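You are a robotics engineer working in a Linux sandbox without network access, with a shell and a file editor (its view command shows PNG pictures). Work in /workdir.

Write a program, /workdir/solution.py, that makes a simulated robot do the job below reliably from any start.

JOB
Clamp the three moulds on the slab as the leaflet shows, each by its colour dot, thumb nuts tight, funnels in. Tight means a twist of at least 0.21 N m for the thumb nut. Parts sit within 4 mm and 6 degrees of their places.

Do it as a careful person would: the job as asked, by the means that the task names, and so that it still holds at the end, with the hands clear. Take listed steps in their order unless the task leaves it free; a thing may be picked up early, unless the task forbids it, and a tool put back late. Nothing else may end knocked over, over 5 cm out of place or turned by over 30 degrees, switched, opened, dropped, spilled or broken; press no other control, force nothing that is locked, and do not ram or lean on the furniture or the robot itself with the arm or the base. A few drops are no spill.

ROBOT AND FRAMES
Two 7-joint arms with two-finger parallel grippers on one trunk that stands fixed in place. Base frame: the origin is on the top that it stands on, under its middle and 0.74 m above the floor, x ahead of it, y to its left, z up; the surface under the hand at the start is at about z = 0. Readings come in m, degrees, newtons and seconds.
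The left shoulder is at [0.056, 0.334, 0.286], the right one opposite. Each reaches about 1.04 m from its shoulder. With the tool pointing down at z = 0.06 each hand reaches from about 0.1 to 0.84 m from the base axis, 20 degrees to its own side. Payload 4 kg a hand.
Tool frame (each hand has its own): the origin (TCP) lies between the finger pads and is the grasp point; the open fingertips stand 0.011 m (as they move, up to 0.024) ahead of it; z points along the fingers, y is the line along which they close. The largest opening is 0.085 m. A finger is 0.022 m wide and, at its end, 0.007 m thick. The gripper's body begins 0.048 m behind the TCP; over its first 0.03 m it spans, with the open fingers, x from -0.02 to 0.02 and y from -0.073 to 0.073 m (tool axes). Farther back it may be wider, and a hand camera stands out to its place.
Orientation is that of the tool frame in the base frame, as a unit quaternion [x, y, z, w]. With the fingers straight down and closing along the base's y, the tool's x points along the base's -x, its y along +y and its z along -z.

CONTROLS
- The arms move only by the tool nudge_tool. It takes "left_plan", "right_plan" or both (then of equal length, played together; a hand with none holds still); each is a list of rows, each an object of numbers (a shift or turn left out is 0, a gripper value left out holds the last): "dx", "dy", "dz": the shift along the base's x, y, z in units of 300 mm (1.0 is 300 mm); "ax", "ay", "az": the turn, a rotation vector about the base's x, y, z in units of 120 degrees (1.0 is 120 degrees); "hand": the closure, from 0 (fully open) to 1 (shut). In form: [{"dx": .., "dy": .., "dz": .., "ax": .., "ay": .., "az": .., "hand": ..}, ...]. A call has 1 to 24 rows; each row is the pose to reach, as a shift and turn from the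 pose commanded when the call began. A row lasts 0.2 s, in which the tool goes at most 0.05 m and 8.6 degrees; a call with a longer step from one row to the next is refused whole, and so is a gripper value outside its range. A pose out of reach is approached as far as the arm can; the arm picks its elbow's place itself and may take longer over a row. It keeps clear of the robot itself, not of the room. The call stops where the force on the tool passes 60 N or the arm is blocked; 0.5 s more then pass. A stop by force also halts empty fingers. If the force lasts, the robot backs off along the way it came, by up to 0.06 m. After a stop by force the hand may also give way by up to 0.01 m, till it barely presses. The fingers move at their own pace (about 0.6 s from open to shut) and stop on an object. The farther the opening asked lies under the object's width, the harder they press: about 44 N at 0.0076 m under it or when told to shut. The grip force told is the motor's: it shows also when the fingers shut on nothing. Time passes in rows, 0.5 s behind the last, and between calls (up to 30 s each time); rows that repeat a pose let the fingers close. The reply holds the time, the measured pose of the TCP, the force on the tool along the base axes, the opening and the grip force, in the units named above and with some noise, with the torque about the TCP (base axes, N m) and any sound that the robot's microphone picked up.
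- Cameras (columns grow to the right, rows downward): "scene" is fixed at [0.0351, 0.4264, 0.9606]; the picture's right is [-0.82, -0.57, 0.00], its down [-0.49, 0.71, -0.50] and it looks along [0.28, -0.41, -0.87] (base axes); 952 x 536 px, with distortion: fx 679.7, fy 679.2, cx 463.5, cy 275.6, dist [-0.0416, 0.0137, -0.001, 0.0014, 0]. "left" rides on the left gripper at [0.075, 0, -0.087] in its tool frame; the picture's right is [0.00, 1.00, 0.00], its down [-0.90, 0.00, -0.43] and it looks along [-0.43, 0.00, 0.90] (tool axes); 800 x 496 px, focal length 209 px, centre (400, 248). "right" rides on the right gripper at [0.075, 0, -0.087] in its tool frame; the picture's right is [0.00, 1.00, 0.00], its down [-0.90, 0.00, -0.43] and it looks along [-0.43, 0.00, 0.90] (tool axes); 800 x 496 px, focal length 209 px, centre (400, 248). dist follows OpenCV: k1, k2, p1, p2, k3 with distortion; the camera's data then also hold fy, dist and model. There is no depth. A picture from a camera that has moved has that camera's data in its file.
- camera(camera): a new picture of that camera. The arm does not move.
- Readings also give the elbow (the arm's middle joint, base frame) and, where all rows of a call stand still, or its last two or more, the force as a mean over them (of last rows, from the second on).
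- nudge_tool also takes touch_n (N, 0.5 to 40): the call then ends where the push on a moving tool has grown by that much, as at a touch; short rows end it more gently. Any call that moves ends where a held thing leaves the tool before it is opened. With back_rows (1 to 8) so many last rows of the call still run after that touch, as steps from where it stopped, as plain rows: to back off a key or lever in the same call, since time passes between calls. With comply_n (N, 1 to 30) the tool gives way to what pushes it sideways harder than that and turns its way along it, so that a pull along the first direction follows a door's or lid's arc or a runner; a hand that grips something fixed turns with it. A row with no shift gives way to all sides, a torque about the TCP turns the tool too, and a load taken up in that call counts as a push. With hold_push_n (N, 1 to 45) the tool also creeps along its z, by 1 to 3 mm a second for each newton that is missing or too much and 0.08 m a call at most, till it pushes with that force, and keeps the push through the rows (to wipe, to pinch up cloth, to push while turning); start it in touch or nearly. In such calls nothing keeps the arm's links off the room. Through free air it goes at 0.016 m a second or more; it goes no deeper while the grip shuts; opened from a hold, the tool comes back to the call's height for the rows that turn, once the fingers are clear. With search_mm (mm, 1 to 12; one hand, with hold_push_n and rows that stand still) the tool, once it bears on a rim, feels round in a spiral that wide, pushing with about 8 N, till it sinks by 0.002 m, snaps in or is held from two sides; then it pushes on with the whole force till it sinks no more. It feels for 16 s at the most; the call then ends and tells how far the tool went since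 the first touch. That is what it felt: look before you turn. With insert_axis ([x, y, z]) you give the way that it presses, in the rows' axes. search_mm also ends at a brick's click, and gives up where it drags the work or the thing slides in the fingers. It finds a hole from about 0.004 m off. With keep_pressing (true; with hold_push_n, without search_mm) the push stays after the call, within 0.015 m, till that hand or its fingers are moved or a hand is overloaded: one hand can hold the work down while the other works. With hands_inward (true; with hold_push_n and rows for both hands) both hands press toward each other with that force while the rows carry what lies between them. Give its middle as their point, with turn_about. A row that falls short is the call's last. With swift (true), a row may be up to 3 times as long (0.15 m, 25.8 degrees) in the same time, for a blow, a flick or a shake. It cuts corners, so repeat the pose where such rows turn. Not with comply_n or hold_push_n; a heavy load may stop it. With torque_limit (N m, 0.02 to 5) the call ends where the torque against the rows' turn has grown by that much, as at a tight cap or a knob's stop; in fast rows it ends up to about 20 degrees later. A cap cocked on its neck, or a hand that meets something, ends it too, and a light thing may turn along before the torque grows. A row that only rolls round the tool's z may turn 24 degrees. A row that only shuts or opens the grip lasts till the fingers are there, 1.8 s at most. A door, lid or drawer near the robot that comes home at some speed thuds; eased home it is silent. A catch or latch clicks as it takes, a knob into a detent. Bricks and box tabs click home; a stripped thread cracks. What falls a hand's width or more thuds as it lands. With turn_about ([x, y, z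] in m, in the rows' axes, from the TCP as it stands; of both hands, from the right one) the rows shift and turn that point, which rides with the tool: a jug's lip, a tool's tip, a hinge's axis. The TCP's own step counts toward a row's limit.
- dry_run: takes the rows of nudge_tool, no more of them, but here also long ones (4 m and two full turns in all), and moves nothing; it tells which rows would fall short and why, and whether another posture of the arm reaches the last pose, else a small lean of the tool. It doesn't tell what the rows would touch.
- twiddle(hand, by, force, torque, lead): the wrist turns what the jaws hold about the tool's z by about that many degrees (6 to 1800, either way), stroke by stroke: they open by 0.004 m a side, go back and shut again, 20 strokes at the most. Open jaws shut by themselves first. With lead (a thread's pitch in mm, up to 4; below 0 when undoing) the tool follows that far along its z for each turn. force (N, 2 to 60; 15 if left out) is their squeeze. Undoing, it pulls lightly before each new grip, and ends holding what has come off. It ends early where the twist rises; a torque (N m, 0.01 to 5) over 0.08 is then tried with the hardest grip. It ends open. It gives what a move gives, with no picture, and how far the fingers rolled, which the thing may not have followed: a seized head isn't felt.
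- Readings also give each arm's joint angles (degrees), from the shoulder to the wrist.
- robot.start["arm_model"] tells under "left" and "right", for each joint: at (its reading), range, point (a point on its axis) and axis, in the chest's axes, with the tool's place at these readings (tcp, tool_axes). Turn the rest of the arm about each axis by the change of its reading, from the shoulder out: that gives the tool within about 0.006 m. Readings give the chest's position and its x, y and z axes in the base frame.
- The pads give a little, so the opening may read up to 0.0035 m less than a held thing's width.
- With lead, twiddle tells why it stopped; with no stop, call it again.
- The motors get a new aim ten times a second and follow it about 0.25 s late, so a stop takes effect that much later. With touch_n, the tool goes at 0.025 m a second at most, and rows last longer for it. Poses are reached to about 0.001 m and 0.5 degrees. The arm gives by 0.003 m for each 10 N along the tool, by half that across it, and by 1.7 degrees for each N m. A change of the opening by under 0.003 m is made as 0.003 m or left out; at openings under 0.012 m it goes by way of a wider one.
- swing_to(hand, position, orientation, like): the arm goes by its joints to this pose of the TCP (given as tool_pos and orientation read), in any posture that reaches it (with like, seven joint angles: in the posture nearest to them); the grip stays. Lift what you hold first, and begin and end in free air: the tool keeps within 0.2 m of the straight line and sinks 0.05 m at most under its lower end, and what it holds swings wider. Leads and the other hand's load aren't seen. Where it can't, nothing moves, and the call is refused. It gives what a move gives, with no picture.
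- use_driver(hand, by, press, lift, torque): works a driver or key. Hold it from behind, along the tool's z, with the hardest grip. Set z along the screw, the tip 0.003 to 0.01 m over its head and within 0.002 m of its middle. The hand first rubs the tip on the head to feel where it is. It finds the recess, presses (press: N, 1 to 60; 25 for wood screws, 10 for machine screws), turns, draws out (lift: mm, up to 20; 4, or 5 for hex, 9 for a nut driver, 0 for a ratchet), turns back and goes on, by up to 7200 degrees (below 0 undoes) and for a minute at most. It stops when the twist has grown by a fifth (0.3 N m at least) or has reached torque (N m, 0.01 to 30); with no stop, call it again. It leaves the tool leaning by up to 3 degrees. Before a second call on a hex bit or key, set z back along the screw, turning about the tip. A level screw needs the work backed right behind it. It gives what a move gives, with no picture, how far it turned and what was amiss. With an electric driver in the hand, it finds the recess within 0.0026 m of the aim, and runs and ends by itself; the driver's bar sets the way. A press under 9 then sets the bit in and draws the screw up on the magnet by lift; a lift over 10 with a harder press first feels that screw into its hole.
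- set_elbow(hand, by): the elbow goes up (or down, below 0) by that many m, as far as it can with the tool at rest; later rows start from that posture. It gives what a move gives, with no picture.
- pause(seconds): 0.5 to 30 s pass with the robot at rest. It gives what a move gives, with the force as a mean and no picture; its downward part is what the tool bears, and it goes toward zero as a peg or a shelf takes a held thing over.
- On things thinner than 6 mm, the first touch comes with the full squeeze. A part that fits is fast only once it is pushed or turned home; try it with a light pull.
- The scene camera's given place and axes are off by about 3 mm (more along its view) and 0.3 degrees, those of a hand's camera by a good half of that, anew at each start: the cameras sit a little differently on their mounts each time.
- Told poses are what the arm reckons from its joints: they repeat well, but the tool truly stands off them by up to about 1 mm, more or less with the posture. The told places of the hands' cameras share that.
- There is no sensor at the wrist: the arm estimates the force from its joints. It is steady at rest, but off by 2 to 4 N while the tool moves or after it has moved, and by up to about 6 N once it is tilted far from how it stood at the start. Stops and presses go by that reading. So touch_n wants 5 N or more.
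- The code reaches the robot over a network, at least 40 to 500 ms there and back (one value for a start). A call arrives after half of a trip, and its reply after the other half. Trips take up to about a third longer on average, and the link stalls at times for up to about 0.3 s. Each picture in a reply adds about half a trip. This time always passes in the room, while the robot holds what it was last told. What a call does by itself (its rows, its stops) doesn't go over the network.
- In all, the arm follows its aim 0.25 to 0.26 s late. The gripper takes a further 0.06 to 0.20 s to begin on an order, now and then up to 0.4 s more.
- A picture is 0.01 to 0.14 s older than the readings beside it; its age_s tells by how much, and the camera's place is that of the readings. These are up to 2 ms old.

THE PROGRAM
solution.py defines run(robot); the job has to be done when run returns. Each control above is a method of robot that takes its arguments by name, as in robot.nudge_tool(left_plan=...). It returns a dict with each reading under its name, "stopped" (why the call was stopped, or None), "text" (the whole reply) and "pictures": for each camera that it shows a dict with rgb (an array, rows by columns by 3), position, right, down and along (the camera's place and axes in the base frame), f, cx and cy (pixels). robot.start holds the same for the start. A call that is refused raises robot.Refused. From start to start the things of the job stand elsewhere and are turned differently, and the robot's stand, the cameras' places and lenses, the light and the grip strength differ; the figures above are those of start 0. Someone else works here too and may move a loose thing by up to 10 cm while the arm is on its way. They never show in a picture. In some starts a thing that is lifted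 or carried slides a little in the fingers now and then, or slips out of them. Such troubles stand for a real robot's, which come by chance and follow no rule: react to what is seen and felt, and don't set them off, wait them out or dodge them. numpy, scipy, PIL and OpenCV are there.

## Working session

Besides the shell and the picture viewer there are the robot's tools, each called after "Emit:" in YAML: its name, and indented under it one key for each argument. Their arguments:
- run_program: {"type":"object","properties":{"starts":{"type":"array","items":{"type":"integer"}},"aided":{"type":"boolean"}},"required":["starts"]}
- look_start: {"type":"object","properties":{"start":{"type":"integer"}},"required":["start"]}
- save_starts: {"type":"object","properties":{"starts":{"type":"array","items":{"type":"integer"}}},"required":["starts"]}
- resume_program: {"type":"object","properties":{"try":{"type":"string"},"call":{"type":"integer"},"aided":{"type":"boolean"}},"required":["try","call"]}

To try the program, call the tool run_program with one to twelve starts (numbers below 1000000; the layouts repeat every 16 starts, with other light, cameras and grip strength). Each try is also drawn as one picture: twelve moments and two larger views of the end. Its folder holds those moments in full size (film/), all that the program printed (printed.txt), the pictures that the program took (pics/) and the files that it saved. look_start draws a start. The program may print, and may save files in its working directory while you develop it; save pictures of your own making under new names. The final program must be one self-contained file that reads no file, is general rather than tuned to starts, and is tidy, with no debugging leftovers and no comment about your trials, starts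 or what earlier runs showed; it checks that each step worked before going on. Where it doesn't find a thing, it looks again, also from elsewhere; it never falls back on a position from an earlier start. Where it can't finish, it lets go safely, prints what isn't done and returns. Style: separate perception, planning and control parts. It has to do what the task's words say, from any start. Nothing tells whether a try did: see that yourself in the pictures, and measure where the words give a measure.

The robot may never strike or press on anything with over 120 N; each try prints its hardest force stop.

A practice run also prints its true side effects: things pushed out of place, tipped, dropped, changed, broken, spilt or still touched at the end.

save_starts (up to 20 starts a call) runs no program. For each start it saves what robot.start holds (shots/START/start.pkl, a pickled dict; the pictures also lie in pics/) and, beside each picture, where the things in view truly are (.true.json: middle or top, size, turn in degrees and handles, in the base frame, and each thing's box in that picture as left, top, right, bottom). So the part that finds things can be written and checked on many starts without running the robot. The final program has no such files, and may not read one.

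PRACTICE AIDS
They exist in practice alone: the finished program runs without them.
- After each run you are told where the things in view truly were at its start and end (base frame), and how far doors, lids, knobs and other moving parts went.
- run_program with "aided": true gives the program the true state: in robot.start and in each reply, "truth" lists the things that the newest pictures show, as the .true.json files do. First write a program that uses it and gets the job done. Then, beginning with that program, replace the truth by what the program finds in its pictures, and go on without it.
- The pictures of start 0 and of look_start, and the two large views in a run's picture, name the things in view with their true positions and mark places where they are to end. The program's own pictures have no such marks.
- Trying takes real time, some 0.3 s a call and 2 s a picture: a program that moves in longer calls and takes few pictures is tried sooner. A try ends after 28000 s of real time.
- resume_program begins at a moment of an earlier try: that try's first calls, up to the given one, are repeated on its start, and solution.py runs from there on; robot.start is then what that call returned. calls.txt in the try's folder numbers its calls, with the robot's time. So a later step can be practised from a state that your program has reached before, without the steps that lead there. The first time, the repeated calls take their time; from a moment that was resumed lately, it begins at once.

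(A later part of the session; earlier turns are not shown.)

```bash
cd /workdir; cat src/60_skills.py | head -420
```

```text
# ============================================================================
# Control: getting about and looking round
# ============================================================================

SURVEY_HEIGHT = 0.33
SURVEY_SPOTS = ((0.28, 0.12), (0.56, 0.13), (0.53, 0.48), (0.27, 0.6))  # for the left hand; it parks at the last
OTHER_SPOTS = ((0.36, 0.04), (0.66, 0.05), (0.68, 0.32), (0.38, 0.36), (0.27, 0.6))
WIDE_LOOKS, CLOSE_LOOKS = ((0.17, 0.04), (0.17, 0.12), (0.27, 0.04)), ((0.11, 0.07), (0.17, 0.1), (0.17, 0), (0.27, 0))
SURE_MERIT = 1.1


class Scout:
    """Moves the arms through free air and keeps the bench up to date with their cameras."""

    def __init__(self, robot):
        link = Link(robot)
        self.arms = {side: Arm(link, side) for side in ("left", "right")}
        self.arms["left"].other, self.arms["right"].other = self.arms["right"], self.arms["left"]
        self.bench, self.parks, self.surveys = Bench(), {}, 0
        self.working, self.held, self.in_hand = self.arms["left"], None, None

    def space(self, arm):
        things = [thing for thing in self.bench.things if thing is not self.held]
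        return Space(arm.chain, things, self.bench.clutter, arm.other.chain, arm.other.joints)

    def travel(self, arm, joints):
        """Bring the arm, with what it holds, to a posture: straight if that ends near it, else by swings."""
        space, target, balls = self.space(arm), arm.chain.tool_at(joints), hand_balls(arm.opening)
        if self.held:
            balls = np.vstack([balls, load_balls(self.held.kind, self.in_hand)])
        end, room = space.glide(arm.joints[None], arm.pose, target, balls)
        needed = min(0.02, space.room(np.array([arm.joints, joints]), balls).min() - 0.002)
        if room[0] > max(needed, 0) and np.abs(end[0] - joints).max() < 0.15:
            arm.move(target)
            return
        route = space.route(arm.joints, joints, balls)
        if route is None:
            raise Trouble(f"the {arm.side} arm has no free way")
        for stop in route:
            arm.swing(stop)

    def visit(self, arm, *targets):
        """Go to the handiest of some poses and open the empty hand there; returns whether one could be reached."""
        space, balls, options = self.space(arm), hand_balls(FULL_OPENING), []
        for target in targets:
            joints, costs = space.stances(target, balls)
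            options += zip(costs + np.abs(joints - arm.joints).max(1, initial=0) / 3, joints)
        for _, joints in sorted(options, key=lambda option: option[0])[:9:3]:
            try:
                self.travel(arm, joints)
                arm.set_opening(FULL_OPENING)
                return True
            except Trouble as trouble:
                print(trouble)
        return False

    def withdraw(self, arm):
        """Back the hand away from the parts, straight up if there is room for that."""
        rise, space = min(0.15 - arm.pose[2, 3], 0.1), self.space(arm)
        ways = [share * rise * way for share in (1, 0.4) for way in (Z, -arm.pose[:3, 2])] if rise > 0.01 else []
        for way in ways:
            end, valid = arm.chain.follow(arm.joints[None], pose(way) @ arm.pose, 8)
            if valid[0] and space.room(np.linspace(arm.joints, end[0], 5)[2:], hand_balls(arm.opening)).min() > -0.003:
                arm.creep(arm.pose[:3, 3] + way, 0.005, 15)
                return

    def park(self, arm):
        if arm.side in self.parks and np.abs(arm.joints - self.parks[arm.side]).max() > 0.2:
            self.travel(arm, self.parks[arm.side])

    def take_arm(self, side):
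        """The arm, with its camera calibrated and the other arm out of its way."""
        arm = self.arms[side]
        self.park(arm.other)
        self.working = arm
        if arm.mount_error is None and self.bench.one("slab"):
            self.calibrate(arm)
        return arm

    def calibrate(self, arm):
        """Find how the hand's camera sits by looking at the slab with the hand turned three ways."""
        slab, space, balls = self.bench.one("slab"), self.space(arm), hand_balls(arm.opening)
        outward, plans = unit((slab.middle - arm.chain.shoulder) * [1, 1, 0]), []
        for height, reach in itertools.product((0.14, 0.2, 0.27), (0, 0.08, -0.08, 0.16)):
            for place in turns_of(pose(slab.pose[:3, 3] + reach * outward + height * Z) @ turn(Z, yaw_of(slab.pose)), 8):
                joints, costs = space.stances(place @ DOWN, balls)
                for sense in (1, -1) if len(joints) else ():
                    room = space.glide(joints, place @ DOWN, place @ turn(Z, sense * 170) @ DOWN, balls)[1]
                    plans += [(cost + np.abs(start - arm.joints).max() / 3, start, sense)
                              for start, cost, free in zip(joints, costs, room) if free > 0.02]
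            if plans:
                break
        else:
            arm.mount_error = np.eye(4)
            return
        _, start, sense = min(plans, key=lambda plan: plan[0])
        self.travel(arm, start)
        views = [arm.look()]
        for _ in range(2):
            arm.move(pose(arm.pose[:3, 3]) @ turn(Z, sense * 85) @ pose(rotation=arm.pose[:3, :3]))
            views.append(arm.look())
        result = estimate_mount(views, slab, self.bench.near(slab.middle, 0.3, slab))
        LOG("mount", arm.side, result and P6(result[0]), result and P6(result[1]))
        if result is None and self.surveys < 2:
            raise Moved("the slab is not where it was")
        arm.mount_error = result[0] if result else np.eye(4)
        self.bench.move_slab(result[1] if result else slab.pose)

    def survey(self):
        """Views of the whole table from both hands, which end parked; every second survey is from other places."""
        views, spots = [], OTHER_SPOTS if self.surveys % 2 else SURVEY_SPOTS
        for arm in self.arms.values() if not self.surveys else ():
            arm.move(shift(z=max(SURVEY_HEIGHT - arm.pose[2, 3], 0)) @ arm.pose)
        self.surveys += 1
        for arm in sorted(self.arms.values(), key=lambda arm: abs(arm.pose[1, 3])):
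            sign = 1 if arm.side == "left" else -1
            for x, y in spots:
                if self.visit(arm, shift(x, sign * y, SURVEY_HEIGHT) @ turn(Z, sign * 90) @ DOWN):
                    views.append(arm.look())
            self.parks.setdefault(arm.side, arm.joints)
            self.park(arm)
        return views

    def take_stock(self):
        """Survey the table and bring the bench up to date; returns the views."""
        views = self.survey()
        self.bench.recheck(views)
        self.bench.find_missing(views)
        self.bench.map_clutter(views)
        LOG("stock: missing", self.bench.missing(), self.bench.dots)
        return views

    def look_round(self, point, looks, bearings=(0, 120, 240)):
        """Views of a point from several sides; looks are pairs of the hand's height and its distance, the best first."""
        views, fixed = [], self.working
        for arm in sorted(self.arms.values(), key=lambda arm: np.linalg.norm(arm.chain.shoulder - point) - 0.15 * (arm is fixed)):
            self.take_arm(arm.side)
            for bearing in sorted(bearings, key=lambda bearing: (bearing - yaw_of(arm.pose @ DOWN) + 60) % 360):
                for height, back in looks:
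                    place = shift(*point[:2], max(height, point[2] + 0.08))
                    if self.visit(arm, *(place @ turn(Z, bearing + aside) @ shift(x=-back) @ DOWN for aside in (0, 30, -30))):
                        views.append(arm.look())
                        break
            if len(views) >= min(len(bearings), 2):
                break
        return views

    def search(self, kind, colour):
        """Look for a missing part about where it was last seen, and failing that all over the table."""
        point = self.bench.last_seen.pop((kind, colour), None)
        if (kind, colour) not in self.bench.missing():
            return
        if point is not None and kind in GRIPS:
            if self.follow_up(self.look_round(point, WIDE_LOOKS), area_about(point, 0.32), kind, colour):
                return
        views = self.take_stock()
        if (kind, colour) in self.bench.missing() and kind in GRIPS:
            self.follow_up(views, WORK_AREA, kind, colour)

    def follow_up(self, views, area, kind, colour):
        """Take a close look at whatever may be the part in these views; returns whether it was found."""
        guesses = FallenFinder(views, area, self.bench.things, kind, colour).guesses() if views else []
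        LOG("guesses", [(round(m, 2), t.middle.round(3), round(tilt_of(t.pose))) for m, t in guesses])
        for _, guess in [guess for guess in guesses if self.bench.clutter.is_over_table(guess[1].middle[None])][:3]:
            facing = np.degrees(np.arctan2(guess.pose[1, 2], guess.pose[0, 2]))
            close = self.look_round(guess.middle, CLOSE_LOOKS, facing + np.array([0, 120, 240]))
            area = area_about(guess.middle, 0.07 + SHAPES[kind].size[0] / 2)
            for merit, thing in FallenFinder(close, area, self.bench.things, kind, colour).guesses()[:1] if close else ():
                LOG("close look", thing.name, round(merit, 2), thing.middle.round(3), round(tilt_of(thing.pose)))
                for view in close: DRAW(view, self.bench.things + [thing], "search")
                if merit > SURE_MERIT:
                    self.bench.add(thing)
                    return True
        return False


# ============================================================================
# Control: taking parts and seating them
# ============================================================================

NUT_TORQUE = 0.32
SEATED = 0.0035


class Fitter(Scout):
    """Carries out transfers, and makes good what goes wrong in them."""

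    transfer = None

    def planner(self, thing):
        chains, postures = ({side: getattr(arm, name) for side, arm in self.arms.items()} for name in ("chain", "joints"))
        return Planner(self.bench, chains, self.parks, postures, thing)

    def plan(self, things, seat):
        """One of the things and a transfer for it: to the seat if there is one, else to a stop on the way."""
        for way, planner in itertools.product((Planner.direct, Planner.relay), map(self.planner, things)):
            if transfer := way(planner, seat):
                return planner.thing, transfer
        raise Trouble(f"there is no way to move the {things[0].name}")

    def carry_out(self, thing, transfer):
        LOG("=== transfer", thing.name, transfer.side, round(transfer.cost, 1), transfer.seat.anchor is not None, "lean %.0f %.0f" % (angle(transfer.pick.tool[:3, 2], -Z), angle(transfer.put.tool[:3, 2], -Z)))
        arm, self.transfer = self.take_arm(transfer.side), transfer
        thing.shunned += ((transfer.side, transfer.grasp.tool),)
        self.pick(arm, thing)
        self.travel(arm, transfer.put.joints)
        if thing.kind == "nut" and transfer.seat.anchor:
            self.screw_on(arm)
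        else:
            self.put(arm)
        arm.set_opening(transfer.put.opening)
        thing.pose, self.held = transfer.seat.pose(transfer.place), None
        arm.nudge(transfer.put.way, step=0.02)
        if transfer.seat.anchor and transfer.seat.anchor.kind != "holder":
            self.check_seated(thing, arm.look())
        elif not self.bench.check_loose(arm.look(), thing, True):
            self.bench.lose(thing)
        thing.shunned = ()

    def pick(self, arm, thing):
        stance, grasp = self.transfer.pick, self.transfer.grasp
        back = pose(0.04 * unit(stance.way))
        arm.set_opening(stance.opening)
        self.travel(arm, stance.joints)
        for _ in range(2):
            view = arm.look()
            shown = self.bench.review(view, thing)
            DRAW(view, self.bench.things, "pick")
            goal = self.keeping_spin(thing, thing.pose, stance.tool @ inverse(grasp.tool)) @ grasp.tool
            offset, rotation = difference(stance.tool, goal)
            LOG("pick", thing.name, shown, D(offset, rotation))
            if not shown or np.linalg.norm(offset) > 0.012 or np.linalg.norm(rotation) > 12:
                raise Trouble(f"the {thing.name} is not where it was")
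            arm.move(back @ goal)
        arm.align(back @ goal)
        if arm.creep(goal[:3, 3] + 0.003 * unit(stance.way), 0.004) or arm.creep(goal[:3, 3], 0.0015):
            raise Trouble(f"the fingers met something at the {thing.name}")
        arm.align(goal, 0.0005)
        arm.set_opening(0.0)
        LOG("gripped", arm.opening, grasp.width, arm.reading("gripper_force"), arm.reading("contact_force"))
        if abs(arm.opening - grasp.width + 0.001) > 0.004:
            arm.set_opening(stance.opening)
            self.bench.lose(thing)
            raise Trouble(f"the {thing.name} did not come between the fingers")
        self.held, self.in_hand = thing, inverse(grasp.tool)
        if arm.creep(goal[:3, 3] + 0.012 * unit(stance.way), 0.004, 15):
            arm.creep(goal[:3, 3], 0.002)
            arm.set_opening(stance.opening)
            self.held = None
            raise Trouble(f"the {thing.name} is stuck")
        arm.move(pose(stance.way) @ goal, 0.02)
        self.check_hold(arm, arm.look())

    @staticmethod
    def keeping_spin(thing, place, former):
        """A round part's new pose, with no more turn about its axis than it had in a former one."""
        if thing.kind not in ROUND:
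            return place
        hinge = np.cross(former[:3, 2], place[:3, 2]) + 1e-12
        return pose(place[:3, 3]) @ turn(hinge, angle(former[:3, 2], place[:3, 2])) @ pose(rotation=former[:3, :3])

    def check_hold(self, arm, view):
        """Make sure that the part is in the fingers and measure how it sits there."""
        thing, grasp = self.held, self.transfer.grasp
        if abs(arm.opening - grasp.width + 0.001) > 0.004:
            raise Trouble(f"the {thing.name} is not in the fingers")
        thing.pose, solids = view.tool @ self.in_hand, self.bench.near(view.tool[:3, 3], 0.1, thing)
        pressed = replace(thing)
        if thing.kind in SOFT:
            pressed.pressed = thing.shape.squeezed(np.abs(grasp.tool[:3, 1]).argmax(), arm.opening - 0.0005)
        fits = [fit_outline([view], pressed, solids, spread_of(2, 0.7, 2, 0.5, 2, 0.5), view.tool @ shift(z=0.015))]
        if fits[0].agreement < 0.75:
            fits.append(fit_outline([view], pressed, solids, spread_of(5, 0.7, 5, 0.5, 8, 0.5), view.tool @ shift(z=0.015)))
        fit = fits[-1] if fits[-1].agreement > fits[0].agreement + 0.1 else fits[0]
        LOG("in hand", P6(shift(z=-0.015) @ inverse(view.tool) @ fit.pose @ grasp.tool @ shift(z=0.015)), "agr %.2f" % fit.agreement, fit.points, len(fits), (fit.errors * [1e3, 1e3, 1e3, 57, 57, 57]).round(2))
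        if fit.agreement > 0.4:
            thing.pose, self.in_hand = fit.pose, inverse(view.tool) @ fit.pose

    def aim(self, arm):
        """The pose of the tool that puts the part in its seat, from a fresh view of both."""
        view, thing, seat = arm.look(), self.held, self.transfer.seat
        self.check_hold(arm, view)
        base = self.bench.sight(view, seat.anchor) if seat.anchor else np.eye(4)
        DRAW(view, self.bench.things, "aim")
        if base is None:
            raise Moved(f"the {seat.anchor.name} is not where it was")
        goal = self.keeping_spin(thing, base @ self.transfer.place, thing.pose) @ inverse(self.in_hand)
        if angle(goal[:3, 2], self.transfer.put.tool[:3, 2]) > 15:
            raise Trouble(f"the {thing.name} has turned in the fingers")
        return goal

    def line_up(self, arm, height):
        """Bring the held part to a height above its seat; returns the tool's pose for the seat itself."""
        for _ in range(4):
            goal = self.aim(arm)
            above = shift(z=height) @ goal
            offset, rotation = difference(arm.pose, above)
            LOG("line up", D(offset, rotation))
            if np.linalg.norm(offset[:2]) > 0.004 or np.linalg.norm(rotation) > 2:
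                arm.move(shift(z=max(-offset[2], 0)) @ above)
            if np.linalg.norm(offset) < 0.003 and np.linalg.norm(rotation) < 1.5:
                break
            if offset[2] < -0.003 and arm.creep(above[:3, 3], 0.005, 12):
                raise Trouble(f"the {self.held.name} met something on its way down")
            arm.move(above, 0.015)
        arm.align(above)
        return goal

    def slide_in(self, arm, goal):
        """Lower the part into its seat, feeling round where it catches; returns whether it got to the bottom."""
        bottom, depth = goal[2, 3], self.transfer.seat.depth
        slack = 0.006 if not depth else 0.003 if depth > PIN else 0.002
        for _ in range(4):
            for height, step in ((depth - 0.005, 0.001), (0.003, 0.002), (-0.002, 0.001)):
                if max(bottom + height, bottom - 0.002) < arm.pose[2, 3] and arm.lower(bottom + max(height, -0.002), step):
                    break
            LOG("lowered", D(*difference(goal, arm.pose)), arm.reading("contact_force"))
            if arm.pose[2, 3] - bottom < slack:
                return True
            sank = depth and arm.feel_in()
            LOG("felt", D(*difference(goal, arm.pose)), arm.reading("contact_force"), sank)
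            if not sank or arm.pose[2, 3] - bottom < 0.001:
                return bool(sank)
        return False

    def put(self, arm):
        clear = self.transfer.seat.depth + 0.005
        for _ in range(3):
            goal = self.line_up(arm, clear)
            if self.slide_in(arm, goal):
                return
            DRAW(arm.look(), self.bench.things, "stuck")
            arm.creep(np.r_[arm.pose[:2, 3], goal[2, 3] + clear + 0.003], 0.004, 20)
        raise Trouble(f"the {self.held.name} does not go in")

    def screw_on(self, arm):
        """Set the nut on its stud and turn it down until it is tight."""
        depth = self.transfer.seat.depth
        for _ in range(3):
            goal = self.line_up(arm, depth + 0.004)
            touched = arm.lower(goal[2, 3] + 0.003, 0.001)
            LOG("nut touch", touched, D(*difference(goal, arm.pose)), arm.reading("contact_force"))
            if touched and (arm.pose[2, 3] - goal[2, 3] < depth - 0.0012 or arm.feel_in()):
                self.held.pose, self.held = self.transfer.seat.pose(self.transfer.place), None
                if not arm.screw(NUT_TORQUE):
                    raise Trouble("the nut does not come tight")
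                return
            arm.nudge((0, 0, goal[2, 3] + depth + 0.008 - arm.pose[2, 3]), step=0.005)
        raise Trouble("the nut does not find its stud")

    def check_seated(self, thing, view):
        """Make sure that a part sits in its place on the slab, with more looks from elsewhere if in doubt."""
        thing.fitted = True
        results = [self.bench.misfit(view, thing)]
        DRAW(view, self.bench.things, "after")
        if results[0][0] is None or results[0][0] > SEATED:
            for other in self.look_round(thing.middle, CLOSE_LOOKS, yaw_of(view.tool @ DOWN) + np.array([90, 200])):
                results.append(self.bench.misfit(other, thing))
                DRAW(other, self.bench.things, "after")
        results = sorted((result for result in results if result[0] is not None), key=lambda result: result[0])
        if results and results[(len(results) - 1) // 2][0] > SEATED:
            thing.fitted, thing.pose = False, results[0][1]
            if results[0][0] == np.inf:
                self.bench.lose(thing)
            raise Trouble(f"the {thing.name} does not sit in its place")

    def check_funnels(self):
        """A last look at the funnels, the only parts that nothing holds down."""
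        for view in self.look_round(self.bench.one("bar").middle, CLOSE_LOOKS, yaw_of(self.bench.one("bar").pose) + np.array([90])):
            for funnel in self.bench.all("funnel"):
                self.check_seated(funnel, view)

    def recover(self):
        """After a trouble: set down a part that is still held, give up one that is not, and draw the hand away."""
        arm, thing = self.working, self.held
        arm.settle()
        if thing:
            with suppress(Trouble):
                self.set_down(arm)
            LOG("DROPPED", thing.name, P6(arm.pose), arm.opening)
            thing.pose, self.held = arm.pose @ self.in_hand, None
            self.bench.lose(thing)
        self.withdraw(arm)

    def set_down(self, arm):
        """Leave what the hand still holds on bare table, or failing that on whatever is under it."""
        if arm.opening > 0.004:
            self.withdraw(arm)
            stance = self.planner(self.held).set_down(arm.side, Grasp(inverse(self.in_hand), arm.opening + 0.001, 0))
            if stance:
                with suppress(Trouble):
                    self.travel(arm, stance.joints)
                arm.settle()
        if arm.opening > 0.004:
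            ground = arm.pose[2, 3] - apply(arm.pose @ self.in_hand, self.held.shape.corners)[:, 2].min()
            if not arm.lower(ground + 0.008, 0.003):
                arm.lower(ground - 0.01, 0.001)
            arm.set_opening(arm.opening + 0.012)
```

```bash
cd /workdir; cat src/30_perception.py src/38_bench.py
```

```text
# ============================================================================
# Perception: pictures, colours and the fit of a part's outline
# ============================================================================

# Each material's tint: its warmth (red over blue) and its greenness, in logarithms.
TINTS = {"table": (0, 0.238), "grey": (0.01, 0.035), "wood": (0.3, 0.095), "brown": (0.31, 0), "yellow": (0.68, 0.42),
         "pink": (0.19, -0.42), "blue": (-0.5, 0.22), "teal": (-0.24, 0.31)}
MATERIALS = list(TINTS)
AKIN = {"wood": "brown", "brown": "wood"}  # in strong light one can pass for the other
UNSEEN = 255


def is_among(labels, *materials):
    return np.isin(labels, [MATERIALS.index(material) for material in materials if material])


class View:
    """A picture from a hand's camera, with its place and the robot's parts that block it."""

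    def __init__(self, picture, place, tool, blockers):
        self.place, self.tool, self.blockers = place, tool, blockers
        self.focal, self.centre = picture["f"], np.array([picture["cx"], picture["cy"]]) - 0.5
        self.image = cv2.GaussianBlur(picture["rgb"].astype(np.float32), (0, 0), 0.6)
        tint = np.log(cv2.GaussianBlur(self.image, (0, 0), 0.6) + 4) @ np.float32([[0.5, -0.5], [0, 1], [-0.5, -0.5]])
        tints = np.float32(list(TINTS.values()))
        self.labels = np.uint8(((tint - self.cast(tint)) @ tints.T - (tints ** 2).sum(1) / 2).argmax(2))

    def cast(self, tint):
        """The colour cast of the light and the camera, judged by the table; some of its greenness is lost to sheen."""
        ground, tint = self.ground(), tint[1::4, 1::4]
        middle = (np.abs(ground[..., :2] - (0.4, 0)) < (0.35, 0.62)).all(2)
        table = tint[middle & (np.abs(tint - TINTS["table"]) < (0.3, 0.1)).all(2)]
        return np.float32((np.median(table, 0) - TINTS["table"]) * (1, 0.65) if len(table) > 100 else (0, 0))

    def ground(self):
        """Where the ray through every fourth pixel meets the table's plane."""
        height, width = self.image.shape[:2]
        pixels = np.stack(np.meshgrid(np.arange(1.5, width, 4), np.arange(1.5, height, 4)), -1)
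        rays = np.dstack([(pixels - self.centre) / self.focal, np.ones(pixels.shape[:2])]) @ self.place[:3, :3].T
        return self.eye + rays * (self.eye[2] / np.maximum(-rays[..., 2:], 0.15))

    @property
    def eye(self):
        return self.place[:3, 3]

    def depth(self, points):
        return (points - self.eye) @ self.place[:3, 2]

    def project(self, points):
        local = (points - self.eye) @ self.place[:3, :3]
        return self.focal * local[..., :2] / np.maximum(local[..., 2:], 1e-3) + self.centre

    def shows(self, points, solids=(), grow=0.0015):
        """Whether each point is in the picture, with neither the robot nor a solid before it."""
        pixels = self.project(points)
        shown = (self.depth(points) > 0.03) & ((pixels > 3) & (pixels < np.array(self.image.shape[1::-1]) - 4)).all(1)
        for solid in itertools.chain(self.blockers, solids):
            if shown.any():
                shown[shown] = ~solid.hides(self.eye, points[shown], grow)
        return shown

    def colours(self, pixels):
        return cv2.remap(self.image, pixels.astype(np.float32), None, cv2.INTER_CUBIC, borderMode=cv2.BORDER_REPLICATE)

    def shades(self, points):
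        """The logarithm of the brightness at some points."""
        return np.log(self.colours(self.project(points)[None])[0].mean(1).clip(0) + 4)

    @cached_property
    def open_labels(self):
        """The labels, with UNSEEN wherever the robot hides the table."""
        ground = self.ground()
        shown = np.uint8(self.shows(ground.reshape(-1, 3), grow=0.003).reshape(ground.shape[:2]))
        return np.where(cv2.resize(shown, self.labels.shape[::-1], interpolation=cv2.INTER_NEAREST), self.labels, UNSEEN)

    def labels_at(self, points, labels=None):
        labels = self.open_labels if labels is None else labels
        return cv2.remap(labels, self.project(points).astype(np.float32), None, cv2.INTER_NEAREST, borderValue=UNSEEN)

    def is_made_of(self, pixels, *materials):
        columns, rows = np.moveaxis(np.clip(np.rint(pixels), 0, np.array(self.labels.shape[::-1]) - 1).astype(int), -1, 0)
        return is_among(self.labels[rows, columns], *materials)


class Trace:
    """A thing's outline as some views should show it, with the edges found across each of its points."""

    STEP = 0.25  # pixels between the samples across the outline

    def __init__(self, views, thing, solids, reach):
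        self.offsets = np.arange(-reach, reach + self.STEP, self.STEP)
        parts = [self.sample(view, thing, solids) for view in views]
        self.points, self.slopes, self.contrast, self.strength = (np.concatenate(part) for part in zip(*parts))
        self.view_index = np.repeat(np.arange(len(views)), [len(part[0]) for part in parts])

    def sample(self, view, thing, solids):
        rows = thing.shape.outline(apply(inverse(thing.pose), view.eye))
        rows = rows[view.shows(apply(thing.pose, rows[:, :3]), solids)]
        if not len(rows):
            return (np.zeros((0, 3)),) * 2 + (np.zeros((0, len(self.offsets))),) * 2
        points, rotation = apply(thing.pose, rows[:, :3]), thing.pose[:3, :3]
        pixels = view.project(points)
        rates = (view.project(points[:, None] + 1e-5 * np.eye(3)) - pixels[:, None]) / 1e-5
        normals = unit(np.einsum("ni,nij->nj", rows[:, 3:6] @ rotation.T, rates))[:, ::-1] * [1, -1]
        slopes = np.einsum("nij,nj->ni", rates, normals)
        outward = np.where((slopes * (rows[:, 6:9] @ rotation.T)).sum(1, keepdims=True) < 0, -1, 1)
        normals, slopes = normals * outward, slopes * outward

        def across(extra):
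            return pixels[:, None] + (self.offsets + extra)[:, None] * normals[:, None]

        inner, outer = view.colours(across(-0.5)), view.colours(across(0.5))
        contrast = np.where(rows[:, 9:] == MOUTH, (inner - outer).mean(2).clip(0), np.linalg.norm(outer - inner, axis=2))
        relative = contrast / ((inner + outer).mean(2) / 2 + 25)
        materials = thing.material, AKIN.get(thing.material)
        inside = view.is_made_of(across(-1.5), *materials) | view.is_made_of(across(-2.5), *materials)
        outside = ~view.is_made_of(across(2.5), thing.material) | (rows[:, 9:] != SILHOUETTE)
        strength = relative / (relative + 0.12) * (0.25 + inside * (0.4 + 0.35 * outside))
        return points, slopes, contrast, strength

    def rates(self, frame):
        """Pixels by which each point crosses its edge for a shift along and a turn about a frame's axes."""
        return np.hstack([self.slopes @ frame[:3, :3], np.cross(self.points - frame[:3, 3], self.slopes) @ frame[:3, :3]])

    def search(self, rates, spread):
        """The step, within about twice the spread, that lays the outline on the strongest edges."""
        random = np.random.default_rng(0)
        pick = slice(None, None, len(rates) // 200 + 1)
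        rates, rows = rates[pick], np.arange(len(rates[pick]))
        steps = random.standard_normal((2400, 6)) * spread * np.linspace(0, 1.3, 2400)[:, None] ** 0.3
        for blur in (2.0, 1.2, 0.6, 0.3):
            strength = ndimage.gaussian_filter1d(self.strength[pick], blur / self.STEP, axis=1)
            index = np.clip(np.rint((steps @ rates.T - self.offsets[0]) / self.STEP), 0, len(self.offsets) - 1)
            score = strength[rows, index.astype(int)].mean(1) - 0.002 * ((steps / spread) ** 2).sum(1)
            best = steps[np.argsort(-score)[:30]]
            scatter = np.linalg.cholesky(np.linalg.inv(rates.T @ rates / len(rates) / (0.4 * blur) ** 2 + np.diag(4 / spread ** 2)))
            steps = np.vstack([best, np.repeat(best, 30, 0) + random.standard_normal((900, 6)) @ scatter.T])
        return best[0]

    def edges(self, width):
        """Each point's offset to its nearest clear edge, and that edge's weight."""
        peaks = (self.contrast == ndimage.maximum_filter1d(self.contrast, 5, axis=1)) * self.strength
        peaks = peaks * np.exp(-0.5 * (self.offsets / width) ** 2)
        rows, index = np.arange(len(peaks)), peaks[:, 2:-2].argmax(1) + 2
        before, at, after = (self.contrast[rows, index + step] for step in (-2, 0, 2))
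        fine = np.clip((before - after) / np.minimum(2 * (before - 2 * at + after), -1e-6), -0.5, 0.5)
        return self.offsets[index] + 2 * self.STEP * fine, self.strength[rows, index]

    def solve(self, rates, spread, drift, width):
        """The robust least-squares step towards the edges, and its covariance; drift is the step so far."""
        offsets, weights = self.edges(width)
        step = np.zeros(len(spread))
        for _ in range(5):
            trust = weights ** 2 / (1 + ((offsets - rates @ step) / (0.6 * width)) ** 2) ** 2 / 0.4 ** 2
            covariance = np.linalg.inv(rates.T @ (rates * trust[:, None]) + np.diag(spread ** -2.0))
            step = covariance @ (rates.T @ (trust * offsets) - drift / spread ** 2)
        return step, covariance

    def agreement(self):
        """The share of the outline that lies on an edge, with the thing's colour inside it."""
        offsets, weights = self.edges(1.0)
        return float(((np.abs(offsets) < 1.1) & (weights > 0.2)).mean())


@dataclass
class Fit:
    pose: np.ndarray
    agreement: float = 0.0
    points: int = 0
    errors: np.ndarray = field(default_factory=lambda: np.full(6, np.inf))
    cautious: np.ndarray = None  # the pose moved only in the ways that the view shows well


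def spread_of(x, y, z, about_x, about_y, about_z):
    """Standard deviations along and about a frame's axes, from millimetres and degrees."""
    return np.r_[np.array([x, y, z]) / 1000, np.radians([about_x, about_y, about_z])]


def fit_outline(views, thing, solids, spread, frame=None):
    """Fit a thing to the views, moving it along and about a frame's axes (by default the base's, at its middle)."""
    trial = replace(thing)
    frame = pose(thing.middle) if frame is None else frame
    radius = np.linalg.norm(thing.shape.size) / 2
    nearest = max(min(np.linalg.norm(view.eye - thing.middle) for view in views), 0.08)
    wide = np.clip(2.2 * (spread[:3].max() + radius * spread[3:].max()) * views[0].focal / nearest, 4, 30)
    drift = np.zeros(6)
    for reach, width in ((wide, None), (5, None), (3, 1.2), (3, 0.8), (3, 0.6)):
        trace = Trace(views, trial, solids, reach)
        if len(trace.points) < 8:
            return Fit(thing.pose)
        rates = trace.rates(frame)
        if width is None:
            step = trace.search(rates, spread if reach == wide else np.minimum(spread, spread_of(1, 1, 1, 2, 2, 2)))
        else:
            step, covariance = trace.solve(rates, spread, drift, width)
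        drift += step
        trial.pose = frame @ twist(drift) @ inverse(frame) @ thing.pose
    prior = np.diag((spread / 2.5) ** 2)
    cautious = frame @ twist(prior @ np.linalg.solve(prior + 20 * covariance, drift)) @ inverse(frame) @ thing.pose
    return Fit(trial.pose, trace.agreement(), len(trace.points), np.sqrt(np.diag(covariance)), cautious)


# ============================================================================
# Perception: keeping track of the parts
# ============================================================================

PARTS = ([(kind, "") for kind in ("slab", "frame", "bar", "holder", "nut", "nut", "funnel", "funnel", "funnel")]
         + [(kind, colour) for kind in ("block", "cover") for colour in COLOURS])


def area_about(point, reach):
    return [span(2 * reach, middle) for middle in point[:2]]


class Bench:
    """Where the parts are, as last seen."""

    def __init__(self):
        self.things, self.clutter, self.dots, self.last_seen = [], None, None, {}

    def all(self, kind, colour=""):
        return [thing for thing in self.things if (thing.kind, thing.colour) == (kind, colour)]

    def one(self, kind, colour=""):
        return next(iter(self.all(kind, colour)), None)

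    def loose(self):
        return [thing for thing in self.things if not thing.fitted and thing.kind not in ("leaflet", "slab")]

    def missing(self):
        wanted = list(PARTS)
        for thing in self.things:
            if (thing.kind, thing.colour) in wanted:
                wanted.remove((thing.kind, thing.colour))
        return wanted

    def near(self, place, reach, *without):
        """The solids of the things within reach of a point."""
        return solids_of([thing for thing in self.things if np.linalg.norm(thing.middle - place)
                          < reach + thing.shape.size[0] / 2], *without)

    def add(self, thing):
        thing.pose = self.at_rest(thing, thing.pose)
        self.things.append(thing)
        if self.clutter:
            self.clutter.forget(thing)

    def lose(self, thing):
        LOG("LOST", thing.name)
        self.things.remove(thing)
        self.last_seen[thing.kind, thing.colour] = thing.middle

    def at_rest(self, thing, place):
        """A fitted pose, set upright on what bears the part if it is nearly so."""
        middle, corners = apply(place, thing.shape.size[2] / 2 * Z), thing.shape.corners
        heights = supports_under(middle, self.things) if thing.kind == "funnel" else [0]
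        level = shift(*middle[:2], min(heights, key=lambda height: abs(height - place[2, 3]))) @ turn(Z, yaw_of(place))
        return level if np.abs(apply(level, corners) - apply(place, corners))[:, 2].max() < 0.005 else place

    # Stock taking

    def find_missing(self, views, area=WORK_AREA):
        """Look for missing parts in their usual ways to lie."""
        for thing in Finder(views, area, self.things).find(self.missing()):
            self.add(thing)
        slab = self.one("slab")
        for flip in (0, 180) if slab and not self.dots else ():
            if dots := read_dots(views, replace(slab, pose=slab.pose @ turn(Z, flip))):
                self.dots, slab.pose = dots, slab.pose @ turn(Z, flip)
                break

    def recheck(self, views):
        """Give up the loose parts that these views do not show in their places, and follow the slab if it has moved."""
        slab, spread = self.one("slab"), spread_of(3, 3, 1, 0.2, 0.2, 2)
        for thing in self.loose():
            if confirm(views, thing, [other for other in self.things if other is not thing], spread)[0] < GOOD_AGREEMENT - 0.1:
                self.lose(thing)
        if slab:
            for found in Finder(views, area_about(slab.middle, 0.4), self.loose()).find([("slab", "")]):
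                self.move_slab(max(turns_of(found.pose, 2), key=lambda place: place[:3, 0] @ slab.pose[:3, 0]))

    def map_clutter(self, views):
        self.things = [thing for thing in self.things if thing.kind != "leaflet"]
        self.things += filter(None, [Clutter(views, self.things).find_leaflet(views)])
        self.clutter = Clutter(views, self.things)

    def move_slab(self, place):
        slab = self.one("slab")
        motion = shift(*place[:2, 3]) @ turn(Z, yaw_of(place)) @ inverse(slab.pose)
        for thing in [slab] + [thing for thing in self.things if thing.fitted]:
            thing.pose = motion @ thing.pose

    # Close looks

    def measure(self, view, thing, place, spread):
        """Fit a thing to one view, starting from a pose."""
        solids = self.near((view.eye + thing.middle) / 2, 0.2, thing)
        return fit_outline([view], replace(thing, pose=place), solids, spread)

    def check_loose(self, view, thing, trusted):
        """Fit a loose part anew; returns whether it is there, or None if too little of it shows."""
        is_long = thing.shape.size[0] > 0.1
        if tilt_of(thing.pose) < 0.01:
            spread = spread_of(4, 4, 0.7, 0.2, 0.2, 0.2 if thing.kind == "funnel" else 2 if is_long else 6)
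        else:
            spread = spread_of(3, 3, 1.5, 1, 1, 1.5) if is_long else spread_of(3.5, 3.5, 2, 4, 4, 8)
        fit = self.measure(view, thing, thing.pose, spread)
        if fit.points < 0.6 * len(thing.shape.outline(apply(inverse(thing.pose), view.eye))) and not (trusted and fit.points > 25):
            return None
        if fit.agreement < GOOD_AGREEMENT - 0.1:
            return False
        if trusted or (fit.agreement > 0.8 and fit.errors[:2].max() < 0.001):
            thing.pose = self.at_rest(thing, fit.pose)
        return not trusted or self.shows_its_face(view, thing)

    def shows_its_face(self, view, thing):
        """Whether a part that seems to be upright is not upside down, nor the other half of its mould."""
        if quarter_turns(thing.pose) or right_way_up([view], thing) is thing:
            return True
        if thing.kind == "block" and hollowness([view], thing, 0.003) > 0:
            for half in [half for half in self.loose() if half.colour == thing.colour]:
                self.lose(half)
                self.add(Thing("cover" if half.kind == "block" else "block", half.pose, half.colour))
        return False

    def review(self, view, focus):
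        """Check the loose parts about one of them, and look for any that has gone; returns whether that one showed."""
        around = [thing for thing in self.loose() if np.linalg.norm(thing.middle - focus.middle) < 0.15 + thing.shape.size[0] / 2]
        there = {thing: self.check_loose(view, thing, thing is focus) for thing in sorted(around, key=lambda t: -t.shape.size[0])}
        gone = [thing for thing in self.things if there.get(thing) is False]
        for thing in gone:
            self.lose(thing)
        if any(tilt_of(thing.pose) < 1 for thing in gone):
            self.find_missing([view], area_about(focus.middle, 0.25))
        return bool(there[focus])

    def sight(self, view, anchor):
        """The pose of the thing that takes a part, as this view shows it; None if it is not there."""
        slab, motion, shown = self.one("slab"), np.eye(4), False
        steps = [(slab, 2.5)] if anchor is slab or anchor.fitted else []
        steps += [(anchor, 1 if anchor.fitted else 2.5)] if anchor is not slab else []
        for thing, play in steps:
            spread = spread_of(play, play, 0.5, 0.08, 0.08, min(play / thing.shape.size[0] / 10, 2))
            fit = self.measure(view, thing, motion @ thing.pose, spread)
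            LOG("sight", thing.name, "%.2f" % fit.agreement, fit.points, D(*difference(motion @ thing.pose, fit.pose)), (fit.errors * [1e3, 1e3, 1e3, 57, 57, 57]).round(2))
            if fit.points >= 25 and fit.agreement > GOOD_AGREEMENT:
                motion, shown = fit.cautious @ inverse(thing.pose), True
            elif fit.points >= 60 and not shown:
                return None
        return motion @ anchor.pose

    def misfit(self, view, thing):
        """Follow the slab, then tell how far a fitted part is from its place (None if too little shows), and its pose."""
        slab, wanted = self.one("slab"), thing.pose
        if (seen := self.sight(view, slab)) is not None:
            wanted = seen @ inverse(slab.pose) @ wanted
            self.move_slab(seen)
        lean = min(0.2 / thing.shape.size[0], 3)
        spin = {"nut": 15, "funnel": 0.1}.get(thing.kind, lean)
        fit = self.measure(view, thing, wanted, spread_of(1.5, 1.5, 2.5, lean, lean, spin))
        LOG("after:", thing.name, "%.2f" % fit.agreement, fit.points, D(*difference(wanted, fit.pose)), (fit.errors * [1e3, 1e3, 1e3, 57, 57, 57]).round(2))
        if fit.points < 20 or fit.agreement < GOOD_AGREEMENT - 0.1:
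            return None if fit.points < 20 else np.inf, thing.pose
        errors = apply(fit.pose, thing.shape.corners) - apply(wanted, thing.shape.corners)
        return max(errors[:, 2].max(), np.linalg.norm(errors.mean(0)[:2])), fit.pose


def estimate_mount(views, slab, solids):
    """How a hand's camera is off its told place, from views of the slab with the hand turned differently."""
    places = [view.place for view in views]
    trial, spread = Thing("slab", slab.pose), np.r_[spread_of(9, 9, 0.01, 0.03, 0.03, 3), spread_of(2, 2, 2, 0.3, 0.3, 0.3)]
    fits = [fit_outline([view], slab, solids, spread_of(5, 5, 2.5, 0.3, 0.3, 1.5)) for view in views]
    drift = np.zeros(12)
    for width in (None, 1.5, 1.0, 0.7, 0.6):
        if width is None:
            trace = [Trace([view], Thing("slab", fit.pose), solids, 3) for view, fit in zip(views, fits)]
            rates = np.vstack([np.hstack([part.rates(slab.pose), -part.rates(view.place)]) for part, view in zip(trace, views)])
            offsets = np.concatenate([(part.slopes * (part.points - apply(slab.pose @ inverse(fit.pose), part.points))).sum(1)
                                      for part, fit in zip(trace, fits)])
            drift += np.linalg.solve(rates.T @ rates + np.diag(0.16 / spread ** 2), rates.T @ offsets)
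        else:
            trace = Trace(views, trial, solids, 4)
            of_camera = np.array([trace.rates(view.place) for view in views])[trace.view_index, np.arange(len(trace.points))]
            drift += trace.solve(np.hstack([trace.rates(slab.pose), -of_camera]), spread, drift, width)[0]
        trial.pose = slab.pose @ twist(drift[:6])
        for view, place in zip(views, places):
            view.place = place @ twist(drift[6:])
    return (twist(drift[6:]), trial.pose) if trace.agreement() > GOOD_AGREEMENT else None
```

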